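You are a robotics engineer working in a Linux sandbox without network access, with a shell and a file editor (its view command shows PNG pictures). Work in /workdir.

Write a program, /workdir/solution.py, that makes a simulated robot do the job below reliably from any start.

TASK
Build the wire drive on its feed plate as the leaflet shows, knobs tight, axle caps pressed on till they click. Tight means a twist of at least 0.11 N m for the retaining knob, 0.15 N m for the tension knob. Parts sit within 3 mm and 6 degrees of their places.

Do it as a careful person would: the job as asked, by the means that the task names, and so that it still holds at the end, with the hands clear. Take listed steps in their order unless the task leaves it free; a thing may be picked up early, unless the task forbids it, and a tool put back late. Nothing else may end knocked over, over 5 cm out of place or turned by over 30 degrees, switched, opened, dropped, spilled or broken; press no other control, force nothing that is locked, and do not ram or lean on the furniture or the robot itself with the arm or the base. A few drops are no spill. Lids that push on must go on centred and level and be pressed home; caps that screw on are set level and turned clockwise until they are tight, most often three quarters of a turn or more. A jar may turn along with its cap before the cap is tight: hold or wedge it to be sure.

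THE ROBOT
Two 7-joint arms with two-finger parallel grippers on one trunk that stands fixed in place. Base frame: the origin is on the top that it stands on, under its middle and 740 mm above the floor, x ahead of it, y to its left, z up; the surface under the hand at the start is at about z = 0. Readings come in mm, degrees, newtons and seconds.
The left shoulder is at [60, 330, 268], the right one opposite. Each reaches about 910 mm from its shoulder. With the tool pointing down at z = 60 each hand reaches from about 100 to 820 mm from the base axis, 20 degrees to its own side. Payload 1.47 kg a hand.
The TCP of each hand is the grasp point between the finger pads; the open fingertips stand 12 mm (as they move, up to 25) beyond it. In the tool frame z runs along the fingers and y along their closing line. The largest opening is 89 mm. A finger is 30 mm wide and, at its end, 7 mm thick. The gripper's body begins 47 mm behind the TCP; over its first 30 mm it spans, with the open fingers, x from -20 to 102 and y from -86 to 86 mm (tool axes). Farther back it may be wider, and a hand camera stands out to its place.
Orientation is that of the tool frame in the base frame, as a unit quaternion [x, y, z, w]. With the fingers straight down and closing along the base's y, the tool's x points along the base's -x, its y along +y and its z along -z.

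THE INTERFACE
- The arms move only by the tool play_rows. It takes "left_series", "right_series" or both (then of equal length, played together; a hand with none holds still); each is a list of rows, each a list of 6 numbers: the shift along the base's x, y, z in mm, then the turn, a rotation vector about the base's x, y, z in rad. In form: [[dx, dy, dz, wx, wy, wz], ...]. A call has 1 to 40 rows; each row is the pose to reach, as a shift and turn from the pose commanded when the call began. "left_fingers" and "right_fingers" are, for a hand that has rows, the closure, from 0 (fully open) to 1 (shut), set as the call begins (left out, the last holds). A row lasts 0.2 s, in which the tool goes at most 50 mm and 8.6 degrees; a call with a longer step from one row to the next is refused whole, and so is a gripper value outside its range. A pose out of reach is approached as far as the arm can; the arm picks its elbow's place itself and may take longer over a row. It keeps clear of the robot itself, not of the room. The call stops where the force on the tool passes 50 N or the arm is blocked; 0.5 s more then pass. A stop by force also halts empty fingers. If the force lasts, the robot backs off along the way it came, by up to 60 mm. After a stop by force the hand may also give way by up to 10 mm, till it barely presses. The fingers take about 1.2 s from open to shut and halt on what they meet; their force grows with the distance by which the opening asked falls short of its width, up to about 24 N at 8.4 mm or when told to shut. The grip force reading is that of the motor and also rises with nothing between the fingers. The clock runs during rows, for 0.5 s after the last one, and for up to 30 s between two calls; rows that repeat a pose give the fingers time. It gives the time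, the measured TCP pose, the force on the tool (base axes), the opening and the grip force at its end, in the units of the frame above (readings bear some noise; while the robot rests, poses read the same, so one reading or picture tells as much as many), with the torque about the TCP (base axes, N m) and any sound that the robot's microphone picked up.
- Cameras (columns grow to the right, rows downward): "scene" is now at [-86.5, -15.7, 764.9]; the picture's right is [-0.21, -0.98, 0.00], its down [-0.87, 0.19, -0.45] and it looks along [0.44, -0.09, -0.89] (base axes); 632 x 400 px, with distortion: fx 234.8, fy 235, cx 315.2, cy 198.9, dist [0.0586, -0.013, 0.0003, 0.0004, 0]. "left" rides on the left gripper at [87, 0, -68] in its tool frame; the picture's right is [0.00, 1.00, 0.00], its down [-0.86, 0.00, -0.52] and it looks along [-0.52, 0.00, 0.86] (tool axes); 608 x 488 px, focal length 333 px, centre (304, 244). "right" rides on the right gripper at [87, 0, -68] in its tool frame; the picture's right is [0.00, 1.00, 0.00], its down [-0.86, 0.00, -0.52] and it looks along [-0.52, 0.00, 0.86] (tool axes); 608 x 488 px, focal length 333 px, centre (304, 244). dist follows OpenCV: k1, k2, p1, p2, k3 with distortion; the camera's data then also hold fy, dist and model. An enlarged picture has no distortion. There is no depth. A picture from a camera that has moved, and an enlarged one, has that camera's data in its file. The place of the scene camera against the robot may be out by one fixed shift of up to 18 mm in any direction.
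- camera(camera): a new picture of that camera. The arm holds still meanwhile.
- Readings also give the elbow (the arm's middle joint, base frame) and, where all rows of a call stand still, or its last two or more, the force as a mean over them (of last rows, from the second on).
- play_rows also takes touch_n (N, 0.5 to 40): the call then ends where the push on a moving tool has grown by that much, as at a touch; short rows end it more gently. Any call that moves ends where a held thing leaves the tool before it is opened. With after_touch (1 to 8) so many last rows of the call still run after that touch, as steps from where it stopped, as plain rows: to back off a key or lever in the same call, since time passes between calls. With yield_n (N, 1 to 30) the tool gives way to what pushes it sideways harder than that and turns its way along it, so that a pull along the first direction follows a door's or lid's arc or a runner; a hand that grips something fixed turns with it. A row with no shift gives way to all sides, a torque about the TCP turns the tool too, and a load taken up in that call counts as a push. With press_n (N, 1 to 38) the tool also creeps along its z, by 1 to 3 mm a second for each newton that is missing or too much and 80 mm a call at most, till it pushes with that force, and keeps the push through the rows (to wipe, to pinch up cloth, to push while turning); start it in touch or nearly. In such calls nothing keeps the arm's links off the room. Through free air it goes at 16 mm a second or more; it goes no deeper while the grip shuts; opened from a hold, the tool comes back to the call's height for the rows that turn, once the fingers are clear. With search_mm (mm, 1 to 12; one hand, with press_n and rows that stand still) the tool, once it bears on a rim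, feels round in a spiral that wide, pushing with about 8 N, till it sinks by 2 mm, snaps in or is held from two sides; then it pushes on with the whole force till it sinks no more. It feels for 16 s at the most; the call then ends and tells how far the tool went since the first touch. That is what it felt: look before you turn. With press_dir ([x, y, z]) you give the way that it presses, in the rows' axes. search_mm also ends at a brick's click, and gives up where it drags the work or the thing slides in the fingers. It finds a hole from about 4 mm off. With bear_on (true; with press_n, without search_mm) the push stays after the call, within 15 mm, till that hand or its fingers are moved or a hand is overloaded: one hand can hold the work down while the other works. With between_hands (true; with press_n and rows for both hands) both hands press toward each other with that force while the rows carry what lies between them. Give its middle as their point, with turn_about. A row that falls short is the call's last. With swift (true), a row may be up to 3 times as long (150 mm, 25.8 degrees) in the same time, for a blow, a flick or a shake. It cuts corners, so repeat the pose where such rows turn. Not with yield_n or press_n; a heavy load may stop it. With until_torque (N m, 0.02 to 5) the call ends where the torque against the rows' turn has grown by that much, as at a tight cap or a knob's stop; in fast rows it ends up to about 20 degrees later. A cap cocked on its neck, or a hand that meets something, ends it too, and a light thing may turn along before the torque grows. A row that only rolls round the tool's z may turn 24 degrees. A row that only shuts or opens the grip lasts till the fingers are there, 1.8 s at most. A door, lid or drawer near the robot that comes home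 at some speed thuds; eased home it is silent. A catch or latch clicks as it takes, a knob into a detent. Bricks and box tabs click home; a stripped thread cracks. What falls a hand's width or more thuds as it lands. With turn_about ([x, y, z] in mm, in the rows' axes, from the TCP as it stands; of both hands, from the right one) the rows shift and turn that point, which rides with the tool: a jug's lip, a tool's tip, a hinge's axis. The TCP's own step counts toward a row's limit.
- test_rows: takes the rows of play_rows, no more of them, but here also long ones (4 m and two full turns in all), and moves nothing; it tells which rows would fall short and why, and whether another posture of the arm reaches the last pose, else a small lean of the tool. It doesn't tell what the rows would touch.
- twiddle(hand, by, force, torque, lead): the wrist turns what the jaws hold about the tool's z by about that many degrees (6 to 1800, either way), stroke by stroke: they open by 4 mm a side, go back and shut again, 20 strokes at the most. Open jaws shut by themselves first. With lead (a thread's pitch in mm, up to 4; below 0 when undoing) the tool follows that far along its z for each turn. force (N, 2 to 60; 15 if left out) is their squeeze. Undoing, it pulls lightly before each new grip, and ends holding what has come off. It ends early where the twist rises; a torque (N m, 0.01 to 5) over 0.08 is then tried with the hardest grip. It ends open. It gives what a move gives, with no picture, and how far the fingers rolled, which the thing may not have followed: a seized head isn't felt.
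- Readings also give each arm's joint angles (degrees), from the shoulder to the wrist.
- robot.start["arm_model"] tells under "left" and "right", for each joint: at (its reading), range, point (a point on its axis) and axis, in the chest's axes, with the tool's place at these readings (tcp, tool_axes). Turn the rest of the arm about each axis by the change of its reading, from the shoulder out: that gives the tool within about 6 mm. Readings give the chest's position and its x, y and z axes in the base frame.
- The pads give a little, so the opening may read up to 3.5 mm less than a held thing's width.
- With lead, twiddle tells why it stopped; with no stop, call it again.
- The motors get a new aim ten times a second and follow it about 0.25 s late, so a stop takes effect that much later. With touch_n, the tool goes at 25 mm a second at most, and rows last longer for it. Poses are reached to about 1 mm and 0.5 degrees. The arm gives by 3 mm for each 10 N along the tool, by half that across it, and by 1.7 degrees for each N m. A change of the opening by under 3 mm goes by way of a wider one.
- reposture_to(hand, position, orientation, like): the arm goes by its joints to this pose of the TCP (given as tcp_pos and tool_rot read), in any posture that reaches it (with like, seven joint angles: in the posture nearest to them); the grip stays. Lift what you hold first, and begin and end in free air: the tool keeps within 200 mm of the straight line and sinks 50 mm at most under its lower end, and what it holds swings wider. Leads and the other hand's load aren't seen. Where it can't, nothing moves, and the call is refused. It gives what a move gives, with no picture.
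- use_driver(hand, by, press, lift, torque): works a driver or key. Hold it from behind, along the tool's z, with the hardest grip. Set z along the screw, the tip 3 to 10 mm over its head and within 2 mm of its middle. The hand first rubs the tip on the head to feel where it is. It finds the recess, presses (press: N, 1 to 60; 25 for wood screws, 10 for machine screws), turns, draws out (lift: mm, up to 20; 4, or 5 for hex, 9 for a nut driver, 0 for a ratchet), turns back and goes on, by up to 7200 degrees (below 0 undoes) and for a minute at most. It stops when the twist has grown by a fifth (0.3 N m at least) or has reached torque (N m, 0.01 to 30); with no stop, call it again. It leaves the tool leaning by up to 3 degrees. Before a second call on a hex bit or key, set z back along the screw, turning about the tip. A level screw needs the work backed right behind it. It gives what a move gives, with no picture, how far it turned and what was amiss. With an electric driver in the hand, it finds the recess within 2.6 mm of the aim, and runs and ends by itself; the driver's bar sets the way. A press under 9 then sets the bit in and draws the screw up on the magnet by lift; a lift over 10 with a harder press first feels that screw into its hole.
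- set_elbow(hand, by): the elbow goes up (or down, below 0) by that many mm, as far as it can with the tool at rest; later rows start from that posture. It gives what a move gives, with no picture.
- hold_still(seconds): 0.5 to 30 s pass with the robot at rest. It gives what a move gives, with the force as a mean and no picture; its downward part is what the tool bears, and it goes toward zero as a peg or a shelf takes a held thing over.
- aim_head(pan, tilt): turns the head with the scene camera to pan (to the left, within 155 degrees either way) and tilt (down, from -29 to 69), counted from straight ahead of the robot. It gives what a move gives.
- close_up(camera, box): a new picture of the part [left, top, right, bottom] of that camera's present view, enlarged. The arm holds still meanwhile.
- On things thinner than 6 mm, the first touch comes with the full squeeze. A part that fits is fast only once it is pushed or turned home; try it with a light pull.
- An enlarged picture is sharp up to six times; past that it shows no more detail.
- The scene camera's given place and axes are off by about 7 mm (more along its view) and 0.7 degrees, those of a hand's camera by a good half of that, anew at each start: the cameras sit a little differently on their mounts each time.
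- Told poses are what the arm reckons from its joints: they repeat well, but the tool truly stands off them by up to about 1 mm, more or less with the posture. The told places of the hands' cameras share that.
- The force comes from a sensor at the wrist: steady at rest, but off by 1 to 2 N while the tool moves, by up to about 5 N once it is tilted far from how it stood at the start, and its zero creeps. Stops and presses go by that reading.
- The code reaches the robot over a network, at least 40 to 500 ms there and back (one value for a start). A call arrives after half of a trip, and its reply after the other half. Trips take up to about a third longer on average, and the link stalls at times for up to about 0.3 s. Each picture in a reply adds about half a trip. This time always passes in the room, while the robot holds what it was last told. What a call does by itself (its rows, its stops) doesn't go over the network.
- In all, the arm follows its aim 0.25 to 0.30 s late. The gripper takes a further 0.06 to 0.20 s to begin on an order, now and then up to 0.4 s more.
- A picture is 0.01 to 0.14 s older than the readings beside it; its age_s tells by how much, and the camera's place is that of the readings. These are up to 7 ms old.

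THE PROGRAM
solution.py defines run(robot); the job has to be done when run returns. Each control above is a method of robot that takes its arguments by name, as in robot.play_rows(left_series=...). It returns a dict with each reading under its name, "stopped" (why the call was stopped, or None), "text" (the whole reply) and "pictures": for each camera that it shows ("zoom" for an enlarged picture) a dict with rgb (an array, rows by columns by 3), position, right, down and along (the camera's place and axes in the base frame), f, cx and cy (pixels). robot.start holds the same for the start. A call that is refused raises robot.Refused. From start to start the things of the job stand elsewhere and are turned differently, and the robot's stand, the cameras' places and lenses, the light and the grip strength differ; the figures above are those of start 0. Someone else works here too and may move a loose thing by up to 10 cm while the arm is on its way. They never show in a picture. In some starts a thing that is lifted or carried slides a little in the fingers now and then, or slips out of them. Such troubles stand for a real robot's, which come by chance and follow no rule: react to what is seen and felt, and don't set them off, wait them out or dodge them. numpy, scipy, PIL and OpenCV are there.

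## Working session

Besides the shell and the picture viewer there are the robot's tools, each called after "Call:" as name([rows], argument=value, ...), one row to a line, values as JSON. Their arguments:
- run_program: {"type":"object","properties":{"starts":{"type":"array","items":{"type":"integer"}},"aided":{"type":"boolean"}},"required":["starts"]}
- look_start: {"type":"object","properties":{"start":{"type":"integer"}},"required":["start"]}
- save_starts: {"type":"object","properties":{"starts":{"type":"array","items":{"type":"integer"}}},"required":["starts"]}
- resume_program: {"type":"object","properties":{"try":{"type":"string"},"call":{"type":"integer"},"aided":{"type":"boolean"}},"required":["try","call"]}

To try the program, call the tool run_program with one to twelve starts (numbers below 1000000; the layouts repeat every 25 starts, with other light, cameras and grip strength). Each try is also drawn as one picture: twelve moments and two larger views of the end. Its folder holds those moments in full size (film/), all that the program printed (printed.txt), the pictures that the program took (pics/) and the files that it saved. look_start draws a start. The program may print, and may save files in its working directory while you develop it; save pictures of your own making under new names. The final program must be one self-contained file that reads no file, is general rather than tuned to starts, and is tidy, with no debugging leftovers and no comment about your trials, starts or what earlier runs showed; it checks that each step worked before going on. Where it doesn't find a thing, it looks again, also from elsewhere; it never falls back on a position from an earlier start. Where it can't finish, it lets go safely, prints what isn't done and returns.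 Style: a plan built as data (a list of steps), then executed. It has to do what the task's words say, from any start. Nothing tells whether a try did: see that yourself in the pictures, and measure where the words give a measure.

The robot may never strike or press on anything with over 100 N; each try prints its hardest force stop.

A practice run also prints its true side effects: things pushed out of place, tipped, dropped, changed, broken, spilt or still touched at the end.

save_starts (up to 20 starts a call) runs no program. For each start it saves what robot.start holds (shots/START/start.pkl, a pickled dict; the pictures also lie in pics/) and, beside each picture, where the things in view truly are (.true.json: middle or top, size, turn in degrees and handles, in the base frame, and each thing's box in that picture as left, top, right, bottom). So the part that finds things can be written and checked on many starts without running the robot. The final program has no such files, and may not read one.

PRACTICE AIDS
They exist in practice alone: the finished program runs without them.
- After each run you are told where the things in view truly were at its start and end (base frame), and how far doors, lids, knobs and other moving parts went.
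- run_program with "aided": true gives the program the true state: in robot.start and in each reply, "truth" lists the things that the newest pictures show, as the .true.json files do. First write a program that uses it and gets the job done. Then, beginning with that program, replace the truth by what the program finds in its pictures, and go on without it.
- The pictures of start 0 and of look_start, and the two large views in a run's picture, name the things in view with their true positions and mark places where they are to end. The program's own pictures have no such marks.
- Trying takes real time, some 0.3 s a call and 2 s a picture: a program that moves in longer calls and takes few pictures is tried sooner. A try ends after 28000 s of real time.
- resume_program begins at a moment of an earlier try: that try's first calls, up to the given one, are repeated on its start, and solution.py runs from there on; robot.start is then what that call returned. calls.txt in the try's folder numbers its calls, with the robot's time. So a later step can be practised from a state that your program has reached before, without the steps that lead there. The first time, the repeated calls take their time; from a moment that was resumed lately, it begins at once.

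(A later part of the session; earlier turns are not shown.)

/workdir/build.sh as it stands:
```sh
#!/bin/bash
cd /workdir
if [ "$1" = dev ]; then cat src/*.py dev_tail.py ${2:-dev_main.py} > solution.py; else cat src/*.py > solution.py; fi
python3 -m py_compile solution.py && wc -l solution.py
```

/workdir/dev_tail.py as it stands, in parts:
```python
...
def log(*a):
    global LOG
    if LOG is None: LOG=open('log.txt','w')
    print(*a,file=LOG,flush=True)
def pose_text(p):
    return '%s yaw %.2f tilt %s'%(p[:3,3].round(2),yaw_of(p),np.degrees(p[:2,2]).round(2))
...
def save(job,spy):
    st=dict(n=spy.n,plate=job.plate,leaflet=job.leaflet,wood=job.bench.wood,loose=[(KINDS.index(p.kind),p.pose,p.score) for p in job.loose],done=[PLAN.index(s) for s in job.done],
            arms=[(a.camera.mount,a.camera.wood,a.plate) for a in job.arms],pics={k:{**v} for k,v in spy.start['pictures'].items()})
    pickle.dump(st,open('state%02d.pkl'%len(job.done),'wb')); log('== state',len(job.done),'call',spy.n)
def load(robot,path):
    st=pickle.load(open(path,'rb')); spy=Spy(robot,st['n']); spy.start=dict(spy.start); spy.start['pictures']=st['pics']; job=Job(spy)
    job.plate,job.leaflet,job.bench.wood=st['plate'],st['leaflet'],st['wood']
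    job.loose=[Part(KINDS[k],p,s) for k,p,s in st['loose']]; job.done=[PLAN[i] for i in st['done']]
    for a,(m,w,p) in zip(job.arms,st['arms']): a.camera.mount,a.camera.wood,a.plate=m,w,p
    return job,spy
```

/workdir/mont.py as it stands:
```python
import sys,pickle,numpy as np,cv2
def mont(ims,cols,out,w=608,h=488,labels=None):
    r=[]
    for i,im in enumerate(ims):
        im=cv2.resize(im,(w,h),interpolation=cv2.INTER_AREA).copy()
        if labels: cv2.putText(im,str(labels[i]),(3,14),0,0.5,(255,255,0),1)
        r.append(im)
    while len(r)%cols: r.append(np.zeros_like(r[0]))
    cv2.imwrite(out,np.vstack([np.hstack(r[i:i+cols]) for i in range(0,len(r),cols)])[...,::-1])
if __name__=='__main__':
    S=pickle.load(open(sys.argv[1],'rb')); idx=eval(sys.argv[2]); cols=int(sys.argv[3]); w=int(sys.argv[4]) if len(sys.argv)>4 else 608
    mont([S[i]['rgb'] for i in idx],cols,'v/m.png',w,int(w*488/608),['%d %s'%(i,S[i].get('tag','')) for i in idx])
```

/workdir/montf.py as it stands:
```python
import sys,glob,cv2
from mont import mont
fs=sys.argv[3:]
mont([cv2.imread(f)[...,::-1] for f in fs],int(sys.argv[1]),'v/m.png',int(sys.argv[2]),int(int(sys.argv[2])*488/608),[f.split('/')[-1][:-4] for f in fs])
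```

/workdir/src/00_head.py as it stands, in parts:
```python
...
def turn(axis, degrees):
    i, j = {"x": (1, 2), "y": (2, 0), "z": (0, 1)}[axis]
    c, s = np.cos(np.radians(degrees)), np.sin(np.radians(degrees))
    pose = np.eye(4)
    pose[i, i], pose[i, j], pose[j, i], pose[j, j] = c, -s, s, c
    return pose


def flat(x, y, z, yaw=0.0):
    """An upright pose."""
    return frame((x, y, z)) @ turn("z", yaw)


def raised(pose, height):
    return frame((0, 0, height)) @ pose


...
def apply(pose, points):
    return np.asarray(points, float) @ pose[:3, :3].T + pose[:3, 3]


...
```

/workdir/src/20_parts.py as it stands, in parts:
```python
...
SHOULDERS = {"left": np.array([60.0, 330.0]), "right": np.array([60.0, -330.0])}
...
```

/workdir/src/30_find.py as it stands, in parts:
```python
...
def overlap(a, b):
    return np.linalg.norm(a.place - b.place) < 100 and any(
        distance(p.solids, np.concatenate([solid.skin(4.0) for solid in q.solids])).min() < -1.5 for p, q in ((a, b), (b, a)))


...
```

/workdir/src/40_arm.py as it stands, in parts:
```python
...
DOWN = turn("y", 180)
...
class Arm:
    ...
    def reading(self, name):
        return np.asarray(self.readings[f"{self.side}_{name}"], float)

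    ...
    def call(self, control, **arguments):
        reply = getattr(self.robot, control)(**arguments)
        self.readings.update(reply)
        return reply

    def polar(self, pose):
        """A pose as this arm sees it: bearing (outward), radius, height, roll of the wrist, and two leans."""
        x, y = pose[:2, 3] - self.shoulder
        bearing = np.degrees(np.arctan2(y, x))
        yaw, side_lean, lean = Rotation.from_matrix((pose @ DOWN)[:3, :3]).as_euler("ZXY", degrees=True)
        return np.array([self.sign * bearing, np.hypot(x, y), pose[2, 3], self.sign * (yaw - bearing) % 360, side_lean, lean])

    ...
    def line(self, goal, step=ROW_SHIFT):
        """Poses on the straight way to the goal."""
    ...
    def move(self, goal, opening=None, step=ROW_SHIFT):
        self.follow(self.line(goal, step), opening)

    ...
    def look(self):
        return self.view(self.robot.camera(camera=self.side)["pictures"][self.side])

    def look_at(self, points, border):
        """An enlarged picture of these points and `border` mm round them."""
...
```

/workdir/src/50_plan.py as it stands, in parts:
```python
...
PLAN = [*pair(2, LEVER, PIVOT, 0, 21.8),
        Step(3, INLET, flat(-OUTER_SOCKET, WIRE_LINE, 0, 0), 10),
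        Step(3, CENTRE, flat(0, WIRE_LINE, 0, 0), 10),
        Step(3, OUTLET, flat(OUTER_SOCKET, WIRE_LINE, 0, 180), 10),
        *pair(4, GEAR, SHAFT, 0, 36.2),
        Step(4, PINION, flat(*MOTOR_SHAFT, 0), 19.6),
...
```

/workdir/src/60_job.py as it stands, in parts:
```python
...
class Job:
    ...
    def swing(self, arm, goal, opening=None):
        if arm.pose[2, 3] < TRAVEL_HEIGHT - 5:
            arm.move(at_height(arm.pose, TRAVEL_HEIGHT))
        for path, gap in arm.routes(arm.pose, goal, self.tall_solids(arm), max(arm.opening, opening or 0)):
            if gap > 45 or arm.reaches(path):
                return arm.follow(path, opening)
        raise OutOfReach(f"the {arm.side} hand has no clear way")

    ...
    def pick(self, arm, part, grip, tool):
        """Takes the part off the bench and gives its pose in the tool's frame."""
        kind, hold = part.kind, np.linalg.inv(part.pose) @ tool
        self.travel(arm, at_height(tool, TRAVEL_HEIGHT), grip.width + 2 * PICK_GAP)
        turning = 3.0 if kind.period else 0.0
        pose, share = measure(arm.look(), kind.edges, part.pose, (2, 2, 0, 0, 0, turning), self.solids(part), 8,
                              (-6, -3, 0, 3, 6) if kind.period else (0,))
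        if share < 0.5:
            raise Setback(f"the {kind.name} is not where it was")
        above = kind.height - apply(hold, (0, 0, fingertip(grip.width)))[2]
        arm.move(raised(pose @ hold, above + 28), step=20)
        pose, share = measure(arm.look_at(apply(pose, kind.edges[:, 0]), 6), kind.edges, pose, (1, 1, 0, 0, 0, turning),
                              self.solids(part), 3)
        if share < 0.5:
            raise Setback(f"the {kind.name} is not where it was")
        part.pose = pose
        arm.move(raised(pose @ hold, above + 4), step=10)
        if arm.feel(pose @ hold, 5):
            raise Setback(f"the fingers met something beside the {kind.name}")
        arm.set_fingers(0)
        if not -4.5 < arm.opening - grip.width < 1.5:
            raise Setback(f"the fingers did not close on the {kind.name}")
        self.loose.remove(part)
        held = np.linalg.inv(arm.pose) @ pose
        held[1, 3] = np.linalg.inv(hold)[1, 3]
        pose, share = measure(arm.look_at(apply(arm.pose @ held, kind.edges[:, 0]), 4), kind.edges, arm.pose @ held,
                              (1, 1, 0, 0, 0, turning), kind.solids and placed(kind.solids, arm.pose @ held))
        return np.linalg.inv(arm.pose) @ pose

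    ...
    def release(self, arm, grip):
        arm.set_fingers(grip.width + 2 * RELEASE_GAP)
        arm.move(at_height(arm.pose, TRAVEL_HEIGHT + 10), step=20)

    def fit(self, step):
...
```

View /workdir/runs/019_start0/film.png

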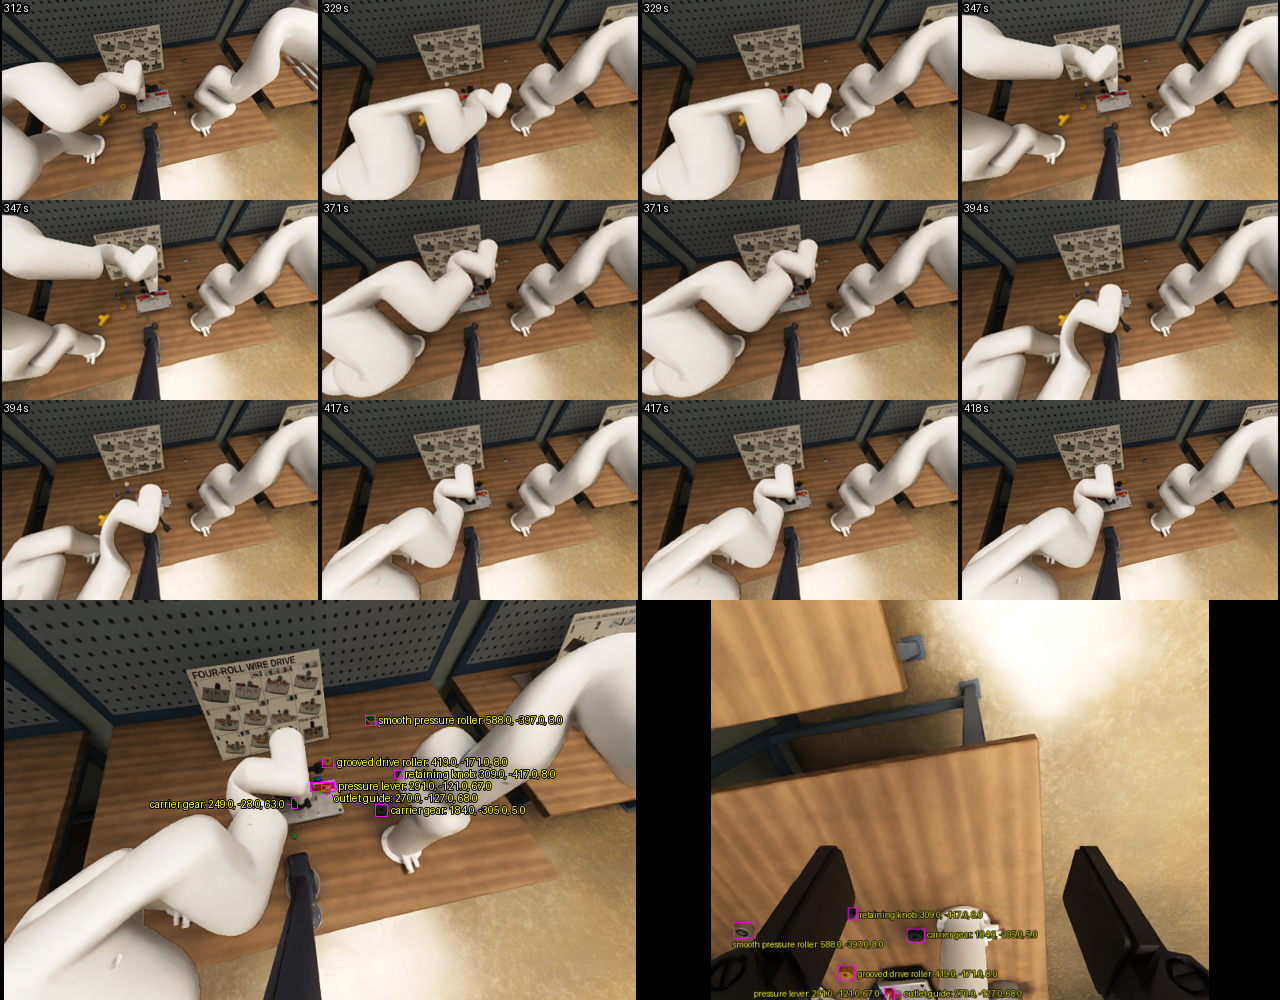

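```bash
cd /workdir && cat > x_main.py <<'E'
def run(robot):
    job,spy=load(robot,'/workdir/runs/019_start0/state05.pkl')
    L,R=job.arms
    v=L.look(); cv2.imwrite('a0.jpg',v.rgb[...,::-1])
    v=L.look_at(apply(job.plate,[(-70,0,0),(0,40,30),(-70,40,30),(0,-20,0)]),5); cv2.imwrite('a1.jpg',v.rgb[...,::-1])
    pts=apply(job.plate,[(-80,0,0),(0,40,40),(-80,40,40),(0,-20,0)])
    # right hand looks from the side
    goal=flat(400,-210,130,0)@turn('z',-55)@turn('y',35)@DOWN
    for yaw,pos,lean in ((-50,(380,-190,150),-35),):
        goal=flat(*pos,yaw)@turn('y',-lean)@DOWN
        job.swing(R,goal)
        v=R.look(); cv2.imwrite('a2.jpg',v.rgb[...,::-1])
        v=R.look_at(pts,5); cv2.imwrite('a3.jpg',v.rgb[...,::-1])
E
./build.sh dev x_main.py; python3 - <<'E'
import json
d=json.load(open('/workdir/shots/0/pics/000_scene.true.json')) if True else None
for t in (d if isinstance(d,list) else d.get('things',d)):
    print(t)
E
```

```text
1325 solution.py
{'name': 'pressure lever', 'centre': [90.0, 137.0, 17.0], 'size': [81.0, 20.0, 34.0], 'yaw': -64.0, 'tilt': 0, 'foot_top_z': [0.0, 34.0], 'box': [237, 255, 263, 277]}
{'name': 'carrier gear', 'centre': [98.0, -37.0, 5.0], 'size': [39.0, 39.0, 10.0], 'yaw': 75.0, 'tilt': 0, 'foot_top_z': [0.0, 10.0], 'box': [299, 244, 312, 258]}
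{'name': 'grooved drive roller', 'centre': [269.0, 145.0, 8.0], 'size': [40.0, 40.0, 16.0], 'yaw': -28.0, 'tilt': 0, 'foot_top_z': [0.0, 16.0], 'box': [236, 208, 249, 220]}
{'name': 'smooth pressure roller', 'centre': [359.0, 179.0, 8.0], 'size': [40.0, 40.0, 16.0], 'yaw': -103.0, 'tilt': 0, 'foot_top_z': [0.0, 16.0], 'box': [224, 186, 237, 198]}
{'name': 'pressure lever', 'centre': [435.0, -332.0, 17.0], 'size': [81.0, 20.0, 34.0], 'yaw': -6.0, 'tilt': 0, 'foot_top_z': [0.0, 34.0], 'box': [358, 143, 367, 161]}
{'name': 'carrier gear', 'centre': [184.0, -305.0, 5.0], 'size': [39.0, 39.0, 10.0], 'yaw': -115.0, 'tilt': 0, 'foot_top_z': [0.0, 10.0], 'box': [371, 204, 383, 216]}
{'name': 'grooved drive roller', 'centre': [419.0, -171.0, 8.0], 'size': [40.0, 40.0, 16.0], 'yaw': -89.0, 'tilt': 0, 'foot_top_z': [0.0, 16.0], 'box': [318, 157, 329, 167]}
{'name': 'smooth pressure roller', 'centre': [588.0, -397.0, 8.0], 'size': [40.0, 40.0, 16.0], 'yaw': -11.0, 'tilt': 0, 'foot_top_z': [0.0, 16.0], 'box': [361, 115, 371, 125]}
{'name': 'motor pinion', 'centre': [449.0, 105.0, 13.0], 'size': [33.0, 33.0, 25.0], 'yaw': 2.0, 'tilt': 0, 'foot_top_z': [0.0, 25.0], 'box': [245, 164, 255, 173]}
{'name': 'inlet guide', 'centre': [412.0, 47.0, 18.0], 'size': [32.0, 12.0, 36.0], 'yaw': 92.0, 'tilt': 0, 'foot_top_z': [0.0, 36.0], 'box': [261, 167, 271, 176]}
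{'name': 'centre guide', 'centre': [145.0, -180.0, 18.0], 'size': [26.0, 12.0, 36.0], 'yaw': 169.0, 'tilt': 0, 'foot_top_z': [0.0, 36.0], 'box': [343, 223, 348, 231]}
{'name': 'outlet guide', 'centre': [257.0, -288.0, 18.0], 'size': [32.0, 12.0, 36.0], 'yaw': 66.0, 'tilt': 0, 'foot_top_z': [0.0, 36.0], 'box': [360, 187, 371, 195]}
{'name': 'gear guard', 'centre': [210.0, 273.0, 15.0], 'size': [84.0, 48.0, 30.0], 'yaw': -45.0, 'tilt': 0, 'foot_top_z': [0.0, 30.0], 'box': [192, 226, 219, 254]}
{'name': 'retaining knob', 'centre': [367.0, -6.0, 8.0], 'size': [27.0, 27.0, 16.0], 'yaw': 121.0, 'tilt': 0, 'foot_top_z': [0.0, 16.0], 'box': [279, 177, 287, 185]}
{'name': 'tension knob', 'centre': [373.0, 102.0, 20.0], 'size': [24.0, 24.0, 40.0], 'yaw': 108.0, 'tilt': 0, 'foot_top_z': [0.0, 40.0], 'box': [247, 178, 256, 189]}
{'name': 'axle cap', 'centre': [177.0, 55.0, 7.0], 'size': [18.0, 18.0, 14.0], 'yaw': 20.0, 'tilt': 0, 'foot_top_z': [0.0, 14.0], 'box': [270, 231, 276, 237]}
```

Call:
resume_program(try="019_start0", call=219)

```text
start 0: the program ran to its end; ended at 428 s after 5 calls; force stops 0; side effects: wd gear1 is still touched; wd inlet is still touched; picture: runs/020_start0/film.png
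truly, at the start (base frame, mm): pressure lever middle [90.0, 137.0, 17.0], turned -64.0 degrees; carrier gear middle [98.0, -37.0, 5.0], turned 75.0 degrees; grooved drive roller middle [269.0, 145.0, 8.0], turned -28.0 degrees; smooth pressure roller middle [359.0, 179.0, 8.0], turned -103.0 degrees; pressure lever middle [435.0, -332.0, 17.0], turned -6.0 degrees; carrier gear middle [184.0, -305.0, 5.0], turned -115.0 degrees; grooved drive roller middle [419.0, -171.0, 8.0], turned -89.0 degrees; smooth pressure roller middle [588.0, -397.0, 8.0], turned -11.0 degrees; motor pinion middle [449.0, 105.0, 13.0], turned 2.0 degrees; inlet guide middle [412.0, 47.0, 18.0], turned 92.0 degrees; centre guide middle [145.0, -180.0, 18.0], turned 169.0 degrees; outlet guide middle [257.0, -288.0, 18.0], turned 66.0 degrees; gear guard middle [210.0, 273.0, 15.0], turned -45.0 degrees; retaining knob middle [367.0, -6.0, 8.0], turned 121.0 degrees; tension knob middle [373.0, 102.0, 20.0], turned 108.0 degrees; axle cap middle [177.0, 55.0, 7.0], turned 20.0 degrees
truly, at the end (base frame, mm): pressure lever middle [291.0, -121.0, 67.0], turned -93.0 degrees; carrier gear middle [249.0, -28.0, 63.0], turned 164.0 degrees; grooved drive roller middle [269.0, 145.0, 8.0], turned -28.0 degrees; smooth pressure roller middle [359.0, 179.0, 8.0], turned -103.0 degrees; pressure lever middle [290.0, 1.0, 67.0], turned 90.0 degrees; carrier gear middle [184.0, -305.0, 5.0], turned -115.0 degrees; grooved drive roller middle [419.0, -171.0, 8.0], turned -89.0 degrees; smooth pressure roller middle [588.0, -397.0, 8.0], turned -11.0 degrees; motor pinion middle [449.0, 105.0, 13.0], turned 2.0 degrees; centre guide middle [270.0, -60.0, 68.0], turned 90.0 degrees; outlet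 guide middle [270.0, -127.0, 68.0], turned -90.0 degrees; retaining knob middle [367.0, -6.0, 8.0], turned 121.0 degrees; tension knob middle [373.0, 102.0, 20.0], turned 108.0 degrees; retaining knob middle [309.0, -417.0, 8.0], turned 111.0 degrees; tension knob middle [337.0, -117.0, 20.0], turned 175.0 degrees; axle cap middle [156.0, 1.0, 7.0], turned -29.0 degrees
```

```bash
cd /workdir && python3 montf.py 2 608 runs/020_start0/a?.jpg; cat runs/020_start0/log.txt | cut -c1-200
```

```text
#200 camera left
#201 close_up left
#202 t426 r96  right 36 [ 406.8  631.9 -180.2] {} -> [379.5, -190.1, 150.1] F [-0.4, -0.3, 0.0] Mz -0.1 J [-7, 13, 31, -140] w 88.8  
#203 camera right
#204 close_up right
```

View /workdir/v/m.png

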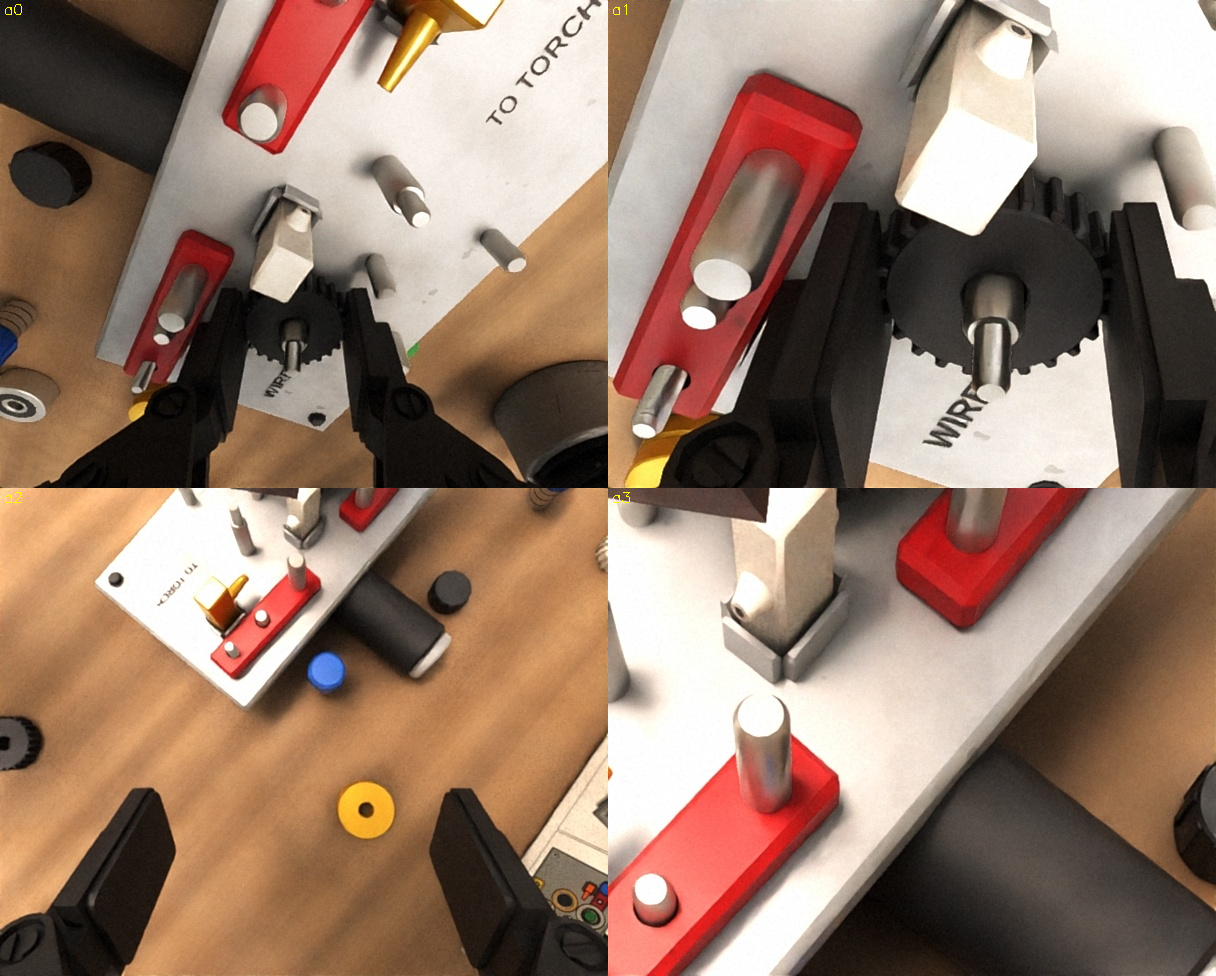

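```bash
cd /workdir && python3 - <<'E'
s=open('src/60_job.py').read()
s=s.replace("""        kind, hold = part.kind, np.linalg.inv(part.pose) @ tool
""","""        kind, hold = part.kind, grip.tool
        part.pose = tool @ np.linalg.inv(hold)
""")
open('src/60_job.py','w').write(s)
E
cat > dev_main.py <<'E'
def run(robot):
    job,spy=load(robot,'/workdir/runs/019_start0/state05.pkl')
    for step in PLAN[len(job.done):12]:
        log('=====',step.name)
        arm,grip,held,seat,short=job.fit(step)
        log('short',short,'held',pose_text(held),'grip',pose_text(np.linalg.inv(grip.tool)))
        print(step.name,arm.side,round(short,1),arm.reading('force'))
        if short>3: break
        job.release(arm,grip); job.done.append(step); save(job,spy)
E
./build.sh dev
```

```text
1322 solution.py
```

Call:
resume_program(try="019_start0", call=199)

```text
start 0: the program crashed; ended at 442 s after 41 calls; force stops 0; side effects: none; picture: runs/021_start0/film.png
truly, at the start (base frame, mm): pressure lever middle [90.0, 137.0, 17.0], turned -64.0 degrees; carrier gear middle [98.0, -37.0, 5.0], turned 75.0 degrees; grooved drive roller middle [269.0, 145.0, 8.0], turned -28.0 degrees; smooth pressure roller middle [359.0, 179.0, 8.0], turned -103.0 degrees; pressure lever middle [435.0, -332.0, 17.0], turned -6.0 degrees; carrier gear middle [184.0, -305.0, 5.0], turned -115.0 degrees; grooved drive roller middle [419.0, -171.0, 8.0], turned -89.0 degrees; smooth pressure roller middle [588.0, -397.0, 8.0], turned -11.0 degrees; motor pinion middle [449.0, 105.0, 13.0], turned 2.0 degrees; inlet guide middle [412.0, 47.0, 18.0], turned 92.0 degrees; centre guide middle [145.0, -180.0, 18.0], turned 169.0 degrees; outlet guide middle [257.0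, -288.0, 18.0], turned 66.0 degrees; gear guard middle [210.0, 273.0, 15.0], turned -45.0 degrees; retaining knob middle [367.0, -6.0, 8.0], turned 121.0 degrees; tension knob middle [373.0, 102.0, 20.0], turned 108.0 degrees; axle cap middle [177.0, 55.0, 7.0], turned 20.0 degrees
truly, at the end (base frame, mm): pressure lever middle [291.0, -121.0, 67.0], turned -93.0 degrees; carrier gear middle [249.0, -28.0, 55.0], turned 135.0 degrees; grooved drive roller middle [269.0, 145.0, 8.0], turned -28.0 degrees; smooth pressure roller middle [359.0, 179.0, 8.0], turned -103.0 degrees; pressure lever middle [290.0, 1.0, 67.0], turned 90.0 degrees; carrier gear middle [184.0, -305.0, 5.0], turned -115.0 degrees; grooved drive roller middle [419.0, -171.0, 8.0], turned -89.0 degrees; smooth pressure roller middle [588.0, -397.0, 8.0], turned -11.0 degrees; motor pinion middle [449.0, 105.0, 13.0], turned 2.0 degrees; inlet guide middle [270.0, 7.0, 68.0], turned -90.0 degrees; centre guide middle [270.0, -60.0, 68.0], turned 90.0 degrees; outlet guide middle [270.0, -127.0, 68.0], turned -90.0 degrees; gear guard middle [210.0, 273.0, 15.0], turned -45.0 degrees; retaining knob middle [367.0, -6.0, 8.0], turned 121.0 degrees; tension knob middle [373.0, 102.0, 20.0], turned 108.0 degrees; axle cap middle [177.0, 55.0, 7.0], turned 20.0 degrees
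step 4: carrier gear on the wire-in side left 0.4 [-0.9  1.2  4.5]
the carrier gear is not where it was
Traceback (most recent call last):
  File "solution.py", line 1242, in fit
    held = self.pick(arm, part, grip, pick)
  File "solution.py", line 1182, in pick
    raise Setback(f"the {kind.name} is not where it was")
<run_path>.Setback: the carrier gear is not where it was

During handling of the above exception, another exception occurred:

Traceback (most recent call last):
  File "solution.py", line 1318, in run
    arm,grip,held,seat,short=job.fit(step)
                             ~~~~~~~^^^^^^
  File "solution.py", line 1250, in fit
    return self.fit(step)
           ~~~~~~~~^^^^^^
  File "solution.py", line 1239, in fit
    raise Setback("no way to hold it")
<run_path>.Setback: no way to hold it
```

```bash
cd /workdir && cat runs/021_start0/log.txt | cut -c1-230 | tail -36; python3 montf.py 2 608 $(ls runs/021_start0/m0*.jpg | tail -4)
```

```text
   lateral error [ 0.16 -0.81]
short 0.41608871820261584 held [-0.35 -0.19 26.88] yaw -0.04 tilt [-0.21  0.21] grip [ 0.    0.   26.28] yaw 0.00 tilt [-0.  0.]
#225 t423 r115  left 1 [0. 0. 0.] {'left_fingers': 0.52} -> [249.6, -29.4, 77.4] F [0.5, 0.2, 0.0] Mz -0.01 J [147, -89, 62, -71] w 42.5  
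#226 t425 r117  left 6 [ 0.   0.  77.9] {} -> [249.3, -28.7, 153.4] F [0.4, 0.2, 0.0] Mz -0.02 J [153, -102, 52, -68] w 42.5  
== state 6 call 226
===== step 4: carrier gear on the torch side
   choice left cost 10.3 grip 0.0 [ 98.65 -36.47  26.28] yaw 130.00 tilt [-0.  0.] [249.73 -91.55  76.28] yaw 89.83 tilt [0. 0.]
#227 test_rows every row is in reach
#228 test_rows every row is in reach
#229 test_rows every row is in reach
#230 t432 r126  left 8 [-150.5   -8.8   -8.1] {'left_fingers': 0.47} -> [98.3, -37.8, 145.2] F [0.4, -0.1, -0.2] Mz -0.01 J [175, -108, 65, -16] w 47.4  
#231 camera left
   measure 6 pick d [-3.43 -3.88 -0.  ] dyaw 0.00 tilt [ 0. -0.] share 0.22 n 93
#232 t434 r133  left 3 [0.  0.  0.3] {'left_fingers': 0.47} -> [98.4, -37.9, 145.2] F [0.6, 0.1, -0.1] Mz -0.02 J [175, -108, 65, -16] w 47.4  
#233 test_rows every row is in reach
#234 t438 r137  left 11 [63.4 30.7 85.3] {'left_fingers': 0.0} -> [162.3, -7.0, 230.3] F [0.7, 0.4, 0.1] Mz -0.04 J [166, -127, 70, -67] w 88.8  
#235 camera left
   measure 7 find_parts d [-0.08  0.2   0.  ] dyaw 4.00 tilt [ 0. -0.] share 0.81 n 69
   measure 8 find_parts d [ 1.83  0.08 -0.  ] dyaw -4.00 tilt [-0. -0.] share 0.81 n 31
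   measure 9 find_parts d [0.5  0.72 0.  ] dyaw -2.00 tilt [-0.  0.] share 0.48 n 50
   measure 10 find_parts d [0.2  0.58 0.  ] dyaw -0.12 tilt [ 0. -0.] share 0.66 n 218
   measure 11 find_parts d [0.4  0.02 0.  ] dyaw 0.00 tilt [ 0. -0.] share 0.90 n 40
   measure 12 find_parts d [ 0.31 -0.15  0.  ] dyaw 0.00 tilt [-0. -0.] share 0.82 n 40
   measure 13 find_parts d [-0.07 -0.27  0.  ] dyaw 4.00 tilt [-0. -0.] share 0.75 n 63
   measure 14 find_parts d [2.22 1.2  0.  ] dyaw -0.00 tilt [-0.  0.] share 0.44 n 50
   measure 15 find_parts d [ 0.63 -0.27  0.  ] dyaw -0.60 tilt [-0. -0.] share 0.45 n 58
   choice left cost 13.8 grip 0.0 [ 183.21 -303.55   26.28] yaw 150.00 tilt [-0.  0.] [249.73 -91.55  76.28] yaw 89.83 tilt [0. 0.]
#236 test_rows left hand would fall short: row 3, 7, 8, 9, 10, 11, 12, 13, 14, 15, 16, 17, 18, 19 (row 3: the arm would meet the robot's body; short by 10.0 mm and 2.0 degrees; no clear posture reaches the last pose
   choice left cost 16.6 grip 0.0 [ 183.21 -303.55   26.28] yaw -150.00 tilt [-0. -0.] [249.73 -91.55  76.28] yaw 89.83 tilt [0. 0.]
#237 test_rows left hand would fall short: row 5, 10, 11, 12, 13, 14, 15, 16, 17, 18, 19, 20, 21, 22, 23, 24, 25, 26, 27 (row 5: the arm would meet the robot's body; short by 7.0 mm and 3.0 degrees; no clear posture
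   choice left cost 17.9 grip 0.3 [ 185.71 -299.22   26.28] yaw 60.00 tilt [0. 0.] [250.61 -86.63  76.28] yaw 79.83 tilt [0. 0.]
#238 test_rows left hand would fall short: row 8, 9, 10, 11, 12, 13, 14, 15, 16, 17, 18, 19, 20, 21 (row 8: the arm would meet the robot's body; short by 10.0 mm and 1.0 degrees; no clear posture reaches the last po
   choice left cost 19.7 grip 0.3 [ 187.04 -306.76   26.28] yaw -40.00 tilt [ 0. -0.] [250.61 -86.63  76.28] yaw 79.83 tilt [0. 0.]
#239 test_rows left hand would fall short: row 14, 15, 16, 17, 18, 19, 20, 21, 22, 23, 24, 25, 26, 27, 28, 29, 30 (row 14: the arm would meet the robot's body; short by 6.0 mm and 3.0 degrees; no clear posture reach
   choice left cost 23.9 grip 0.0 [ 183.21 -303.55   26.28] yaw -170.00 tilt [-0. -0.] [249.73 -91.55  76.28] yaw 89.83 tilt [0. 0.]
#240 test_rows left hand would fall short: row 5, 8, 9, 10, 11, 12, 13, 14, 15, 16, 17, 18, 19, 20, 21, 22, 23, 24 (row 5: the arm would meet the robot's body; short by 22.0 mm and 7.0 degrees; no clear posture reac
```

View /workdir/v/m.png

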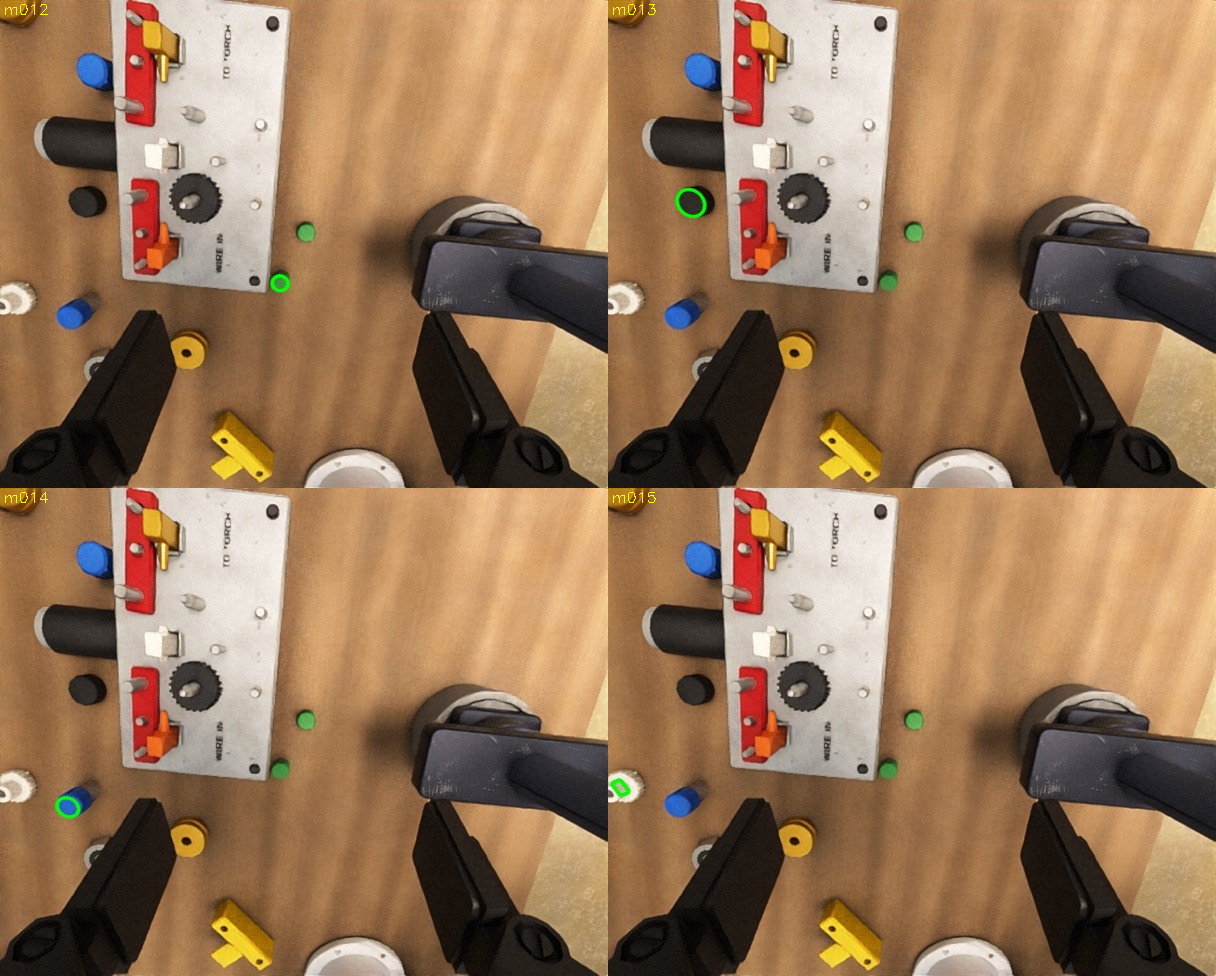

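```bash
cd /workdir && cat dv.py colstat.py | head -80; cat > t_hard.py <<'E'
from dv import *
import json,glob
from colstat import tpose
def truth(s):
    out=[]
    for f in sorted(glob.glob(f'shots/{s}/pics/*.true.json')):
        d=json.load(open(f))
        for t in (d if isinstance(d,list) else d.get('things',d)):
            if not any(o['name']==t['name'] and np.linalg.norm(np.array(o['centre'])-t['centre'])<3 for o in out): out.append(t)
    return out
if __name__=='__main__':
  for s in range(20):
    T=truth(s); line=[]
    for t in T:
        c=np.array(t['centre'][:2]); d={k:np.linalg.norm(c-v) for k,v in SHOULDERS.items()}
        near=min(d.values()); far=max(d.values()); m=np.linalg.norm(c)
        if near<185 or m<130 or near>680: line.append('%s(%d,%d) n%d f%d m%d'%(t['name'].split()[-2][:4]+t['name'].split()[-1][:4],*c,near,far,m))
    print(s,len(T),'; '.join(line))
E
python3 t_hard.py 2>&1 | tail -22
```

```text
import glob,json,pickle,os
exec(''.join(open(f).read() for f in sorted(glob.glob('/workdir/src/*.py'))))
def loadpic(f):
    d=json.load(open(f[:-4]+'.json')); d['rgb']=cv2.imread(f)[...,::-1].copy(); return d
def draw(view,edges,ok=None,im=None,k=1):
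    if im is None: im=cv2.resize(view.rgb,None,fx=k,fy=k,interpolation=cv2.INTER_CUBIC).copy()
    for i,p in enumerate(view.project(edges[:,0])):
        if abs(p).max()<5000: cv2.circle(im,(int(((p[0]+.5)*k-.5)*16),int(((p[1]+.5)*k-.5)*16)),14,(0,255,0) if ok is None or ok[i] else (255,0,255),-1,cv2.LINE_AA,4)
    return im
from mont import mont
np.set_printoptions(suppress=True,precision=2,linewidth=170)
from dv import *
NM={'grooved drive roller':'drive roller','smooth pressure roller':'pressure roller'}
K={k.name:k for k in KINDS}
def tpose(t):
    n=NM.get(t['name'],t['name']); x,y,_=t['centre']; a=t['yaw']
    off={'pressure lever':(180,-2.7,0),'inlet guide':(0,-8,0),'outlet guide':(180,-8,0),'gear guard':(0,0,-14)}.get(n,(0,0,0))
    return K[n],flat(x,y,0,a+off[0])@frame((off[1],off[2],0))
def logc(c):
    l=np.log(np.asarray(c,np.float32)+8); return np.stack([l[...,0]-l[...,1],l[...,2]-l[...,1],l[...,1]],-1)
if __name__=='__main__':
  rows=[]
  for s in range(20):
    T={}
    for c in ['scene','left','right']:
        for t in json.load(open(f'shots/{s}/pics/000_{c}.true.json'))['things']: T[(t['name'],tuple(t['centre']))]=t
    fs=[f'shots/{s}/pics/000_{c}.png' for c in('left','right')]+[f for f in glob.glob(f'runs/009_start{s}/pics/*[t].png') if '000' not in f]
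    for f in fs:
        v=View(loadpic(f),Camera()); L=logc(v.smooth)
        w=(L[...,0]>.12)&(L[...,0]<.55)&(L[...,1]<-.15)&(L[...,1]>-.8)&(L[...,2]>3.9)
        wood=np.median(L[w],0)
        if 'shots' in f: print(s,wood,L[w].std(0),end=' | ' if 'left' in f else '\n')
        for t in T.values():
            k,p=tpose(t); e=moved(p,k.edges)
            if not v.inside(v.project(e[:,0]),5).all() or hidden(placed(fingers(88.8,3),v.tool),e[:,0],v.pose()[:3,3]).any(): continue
            q,sc=search_edges(v,k.edges,[p],12)
            c=np.median(v.sample(v.project(apply(q,k.patch))),0)
            rows.append((k.name,s,sc,logc(c)-wood,c,wood))
  pickle.dump(rows,open('v/col.pkl','wb'))
  im=np.full((900,1500,3),255,np.uint8)
  for n,s,sc,d,c,w in rows:
    if sc<.3: continue
    for P in ((int(520+d[0]*300),int(560-d[1]*300)),(int(1000+(d[1]+1.2)*160),int(400-d[2]*250))):
        cv2.putText(im,n[0] if n[:3] not in('car','pre','gea') else {'carrier gear':'G','pressure lever':'L','pressure roller':'P','gear guard':'Y'}[n],P,0,.4,tuple(int(.75*a) for a in c[::-1]),1)
  for t in np.arange(-1.5,1.6,.5):
    cv2.line(im,(int(520+t*300),0),(int(520+t*300),900),(200,200,200) if t else (0,0,0),1);cv2.line(im,(0,int(560-t*300)),(980,int(560-t*300)),(200,200,200) if t else (0,0,0),1);cv2.line(im,(1000,int(400-t*250)),(1500,int(400-t*250)),(200,200,200) if t else (0,0,0),1)
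  cv2.imwrite('v/m.png',im)
  for k in KINDS:
    r=[x for x in rows if x[0]==k.name]; sc=np.array([x[2] for x in r]); d=np.array([x[3] for x in r if x[2]>.3])
    print(k.name,len(r),np.percentile(sc,[10,50,90]),*np.percentile(d,[3,50,97],axis=0).T)
0 16 carrgear(98,-37) n295 f368 m104; carrgear(184,-305) n126 f646 m356; centguid(145,-180) n172 f517 m231; gearguar(210,273) n160 f621 m344
1 16 retaknob(211,273) n161 f621 m345
2 16 presleve(170,-235) n145 f575 m290
3 16 drivroll(175,221) n158 f562 m281; tensknob(230,319) n170 f670 m393
4 16 carrgear(90,-214) n119 f544 m232; presroll(164,-390) n120 f727 m423; retaknob(98,248) n90 f579 m266
5 16 drivroll(183,-288) n129 f630 m341; motopini(91,73) n258 f404 m116; centguid(119,-211) n132 f544 m242; axlecap(167,346) n108 f684 m384
6 16 carrgear(166,286) n114 f625 m330; retaknob(71,-226) n104 f556 m236
7 16 centguid(55,-64) n266 f394 m84; axlecap(97,252) n86 f583 m270
8 16 motopini(190,238) n159 f582 m304; tensknob(91,479) n152 f809 m487
9 16 presleve(239,361) n181 f713 m432; presroll(88,22) n309 f353 m90; presleve(239,-375) n184 f727 m444; axlecap(164,296) n109 f634 m338
10 16 carrgear(215,279) n163 f628 m352; presroll(118,247) n101 f579 m273; retaknob(158,314) n99 f651 m351
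11 16 drivroll(241,334) n181 f688 m411; presroll(132,-222) n129 f556 m258; gearguar(161,238) n136 f576 m287
12 16 presroll(110,11) n322 f344 m110
13 16 carrgear(86,179) n153 f509 m198; presleve(201,-375) n148 f718 m425; motopini(241,312) n181 f667 m394
14 16 tensknob(223,367) n167 f715 m429; axlecap(43,205) n126 f535 m209
15 16 retaknob(195,323) n135 f666 m377; tensknob(118,167) n173 f500 m204; axlecap(125,18) n318 f354 m126
16 16 axlecap(196,383) n145 f725 m430
17 16 drivroll(116,182) n158 f515 m215; inleguid(218,-323) n158 f671 m389
18 16 presleve(165,270) n120 f609 m316; presroll(99,84) n249 f415 m129; centguid(90,-208) n125 f538 m226
19 16 presleve(169,432) n149 f769 m463; presroll(185,238) n155 f581 m301
```

```bash
cd /workdir
cat > x_main.py <<'E'
def run(robot):
    job,spy=load(robot,'/workdir/runs/021_start0/state06.pkl')
    L,R=job.arms
    def show(a): log('      ',a.reading('joint angles'),a.reading('elbow'),a.polar(a.pose))
    show(L)
    L.call('set_elbow',hand='left',by=300); show(L)
    L.move(L.pose); show(L)
    L.move(raised(L.pose,-10)); show(L)
    L.move(raised(L.pose,10)); show(L)
    job.swing(L,flat(150,-100,145,130)@DOWN); show(L)
    L.call('set_elbow',hand='left',by=300); show(L)
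    job.swing(L,flat(300,200,145,130)@DOWN); show(L)
    L.call('set_elbow',hand='left',by=300); show(L)
    job.swing(L,flat(560,330,145,180)@DOWN); show(L)
    L.call('set_elbow',hand='left',by=300); show(L)
    job.swing(L,flat(260,330,145,180)@DOWN); show(L)
    L.call('set_elbow',hand='left',by=300); show(L)
E
./build.sh dev x_main.py
```

```text
1330 solution.py
```

Call:
resume_program(try="021_start0", call=226)

```text
start 0: the program ran to its end; ended at 449 s after 13 calls; force stops 0; side effects: none; picture: runs/022_start0/film.png
truly, at the start (base frame, mm): pressure lever middle [90.0, 137.0, 17.0], turned -64.0 degrees; carrier gear middle [98.0, -37.0, 5.0], turned 75.0 degrees; grooved drive roller middle [269.0, 145.0, 8.0], turned -28.0 degrees; smooth pressure roller middle [359.0, 179.0, 8.0], turned -103.0 degrees; pressure lever middle [435.0, -332.0, 17.0], turned -6.0 degrees; carrier gear middle [184.0, -305.0, 5.0], turned -115.0 degrees; grooved drive roller middle [419.0, -171.0, 8.0], turned -89.0 degrees; smooth pressure roller middle [588.0, -397.0, 8.0], turned -11.0 degrees; motor pinion middle [449.0, 105.0, 13.0], turned 2.0 degrees; inlet guide middle [412.0, 47.0, 18.0], turned 92.0 degrees; centre guide middle [145.0, -180.0, 18.0], turned 169.0 degrees; outlet guide middle [257.0, -288.0, 18.0], turned 66.0 degrees; gear guard middle [210.0, 273.0, 15.0], turned -45.0 degrees; retaining knob middle [367.0, -6.0, 8.0], turned 121.0 degrees; tension knob middle [373.0, 102.0, 20.0], turned 108.0 degrees; axle cap middle [177.0, 55.0, 7.0], turned 20.0 degrees
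truly, at the end (base frame, mm): pressure lever middle [291.0, -121.0, 67.0], turned -93.0 degrees; carrier gear middle [249.0, -28.0, 55.0], turned 135.0 degrees; grooved drive roller middle [269.0, 145.0, 8.0], turned -28.0 degrees; smooth pressure roller middle [359.0, 179.0, 8.0], turned -103.0 degrees; pressure lever middle [290.0, 1.0, 67.0], turned 90.0 degrees; carrier gear middle [184.0, -305.0, 5.0], turned -115.0 degrees; grooved drive roller middle [419.0, -171.0, 8.0], turned -89.0 degrees; smooth pressure roller middle [588.0, -397.0, 8.0], turned -11.0 degrees; motor pinion middle [449.0, 105.0, 13.0], turned 2.0 degrees; inlet guide middle [270.0, 7.0, 68.0], turned -90.0 degrees; centre guide middle [270.0, -60.0, 68.0], turned 90.0 degrees; outlet guide middle [270.0, -127.0, 68.0], turned -90.0 degrees; gear guard middle [210.0, 273.0, 15.0], turned -45.0 degrees; retaining knob middle [367.0, -6.0, 8.0], turned 121.0 degrees; tension knob middle [373.0, 102.0, 20.0], turned 108.0 degrees; axle cap middle [177.0, 55.0, 7.0], turned 20.0 degrees
```

```bash
cd /workdir && cat runs/022_start0/log.txt | cut -c1-200
```

```text
       [ 152.9   50.4 -102.   132.6   52.3   72.1  -67.6] [-111.9  185.   463. ] [-62.18 405.59 153.4  152.26   0.24  -0.24]
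#227 t426 r53 set_elbow left 0  {'hand': 'left', 'by': 300} -> [249.4, -28.8, 152.6] F [0.5, 0.1, -0.1] Mz -0.01 J [169, -109, 23, -46] w 42.5  
   TEXT left hand out of reach, approached as far as the arm can: row 1
       [ 168.9   19.1 -109.1  136.    22.9   53.1  -45.5] [ -8.9 266.  549.9] [-62.17 405.72 152.6  152.25   0.24  -0.24]
#228 t428 r54  left 3 [0. 0. 0.] {} -> [249.4, -29.1, 153.0] F [0.6, 0.0, -0.1] Mz -0.01 J [169, -109, 23, -46] w 42.5  
       [ 168.8   19.3 -109.   136.    23.    53.1  -45.5] [ -8.9 266.  549.9] [-62.19 405.99 153.   152.27   0.24  -0.24]
#229 t429 r55  left 3 [  0.   0. -10.] {} -> [248.8, -28.8, 143.4] F [0.5, 0.0, -0.1] Mz -0.01 J [166, -106, 23, -46] w 42.5  
       [ 166.5   18.9 -106.2  136.7   23.4   51.5  -45.7] [ -7.  262.1 549.9] [-62.25 405.44 143.4  152.33   0.24  -0.24]
#230 t431 r57  left 3 [ 0.  0. 10.] {} -> [248.6, -29.2, 153.6] F [0.5, 0.2, 0.0] Mz 0.0 J [167, -108, 25, -47] w 42.5  
       [ 167.    21.3 -107.5  135.7   25.3   54.   -47.3] [-18.3 261.2 547. ] [-62.3  405.7  153.6  152.38   0.24  -0.24]
#231 t433 r59  left 8 [-98.6 -70.8  -8.6] {} -> [150.6, -99.8, 144.5] F [0.7, 0.2, 0.1] Mz -0.01 J [163, -92, 42, -4] w 42.5  
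       [163.   36.4 -92.2 128.1  42.5  61.3  -3.6] [-89.  230.  504.9] [-78.1  439.25 144.5  207.89   0.    -0.  ]
#232 t435 r60 set_elbow left 0  {'hand': 'left', 'by': 300} -> [150.7, -99.8, 144.7] F [0.5, -0.1, -0.1] Mz -0.01 J [160, -82, 6, 24] w 42.5  
   TEXT left hand out of reach, approached as far as the arm can: row 1
       [159.9   4.1 -82.4 130.9   5.5  48.6  23.7] [ 52.  271.1 559.9] [-78.08 439.27 144.7  207.88   0.    -0.  ]
#233 t438 r64  left 12 [149.3 299.8   0.3] {} -> [299.6, 200.4, 145.1] F [0.4, 0.1, -0.1] Mz -0.02 J [86, -55, -47, 18] w 42.5  
       [ 86.4 -58.2 -55.2 158.2 -47.2  72.   17.6] [ 88.1 566.  447.9] [-28.41 272.4  145.1  158.25   0.     0.  ]
#234 t440 r65 set_elbow left 0  {'hand': 'left', 'by': 300} -> [299.6, 200.1, 144.7] F [0.5, 0.3, 0.0] Mz 0.0 J [46, -19, -14, -11] w 42.5  
   TEXT left hand out of reach, approached as far as the arm can: row 1
       [ 46.5 -35.9 -18.7 161.6 -13.5  53.7 -10.8] [-18.  437.  534.9] [-28.46 272.55 144.7  158.26   0.05  -0.1 ]
#235 test_rows every row is in reach
#236 t443 r68  left 10 [260.4 129.9   0.3] {} -> [560.4, 330.3, 145.0] F [0.6, 0.2, 0.0] Mz 0.0 J [32, -33, 9, -6] w 42.5  
       [ 31.5  13.2 -33.1 117.4   9.2  51.7  -6.5] [168.9 296.9 542.8] [  0.03 500.4  145.   180.19   0.     0.11]
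#237 t444 r69 set_elbow left 0  {'hand': 'left', 'by': 300} -> [560.1, 330.0, 145.0] F [0.7, 0.3, -0.1] Mz -0.01 J [32, -33, 9, -6] w 42.5  
   TEXT left hand out of reach, approached as far as the arm can: row 1
       [ 31.5  13.1 -33.1 117.5   9.2  51.7  -6.5] [167.8 297.1 543.1] [  0.   500.1  145.   180.11   0.     0.23]
#238 t447 r72  left 9 [-300.1    0.     0. ] {} -> [260.2, 330.5, 144.9] F [0.9, 0.3, -0.1] Mz 0.0 J [21, -22, -21, 18] w 42.5  
       [ 20.6 -60.7 -22.4 172.3 -21.   67.6  17.7] [-150.1  430.2  453.9] [  0.14 200.2  144.9  180.09   0.     0.23]
#239 t449 r75 set_elbow left 0  {'hand': 'left', 'by': 300} -> [259.9, 330.4, 145.4] F [0.7, 0.1, -0.1] Mz -0.02 J [7, -8, -8, 6] w 42.5  
   TEXT left hand out of reach, approached as far as the arm can: row 1
       [  7.2 -57.8  -8.  172.9  -7.5  64.8   6.2] [-158.   364.9  467.9] [  0.11 199.9  145.4  180.11   0.     0.11]
```

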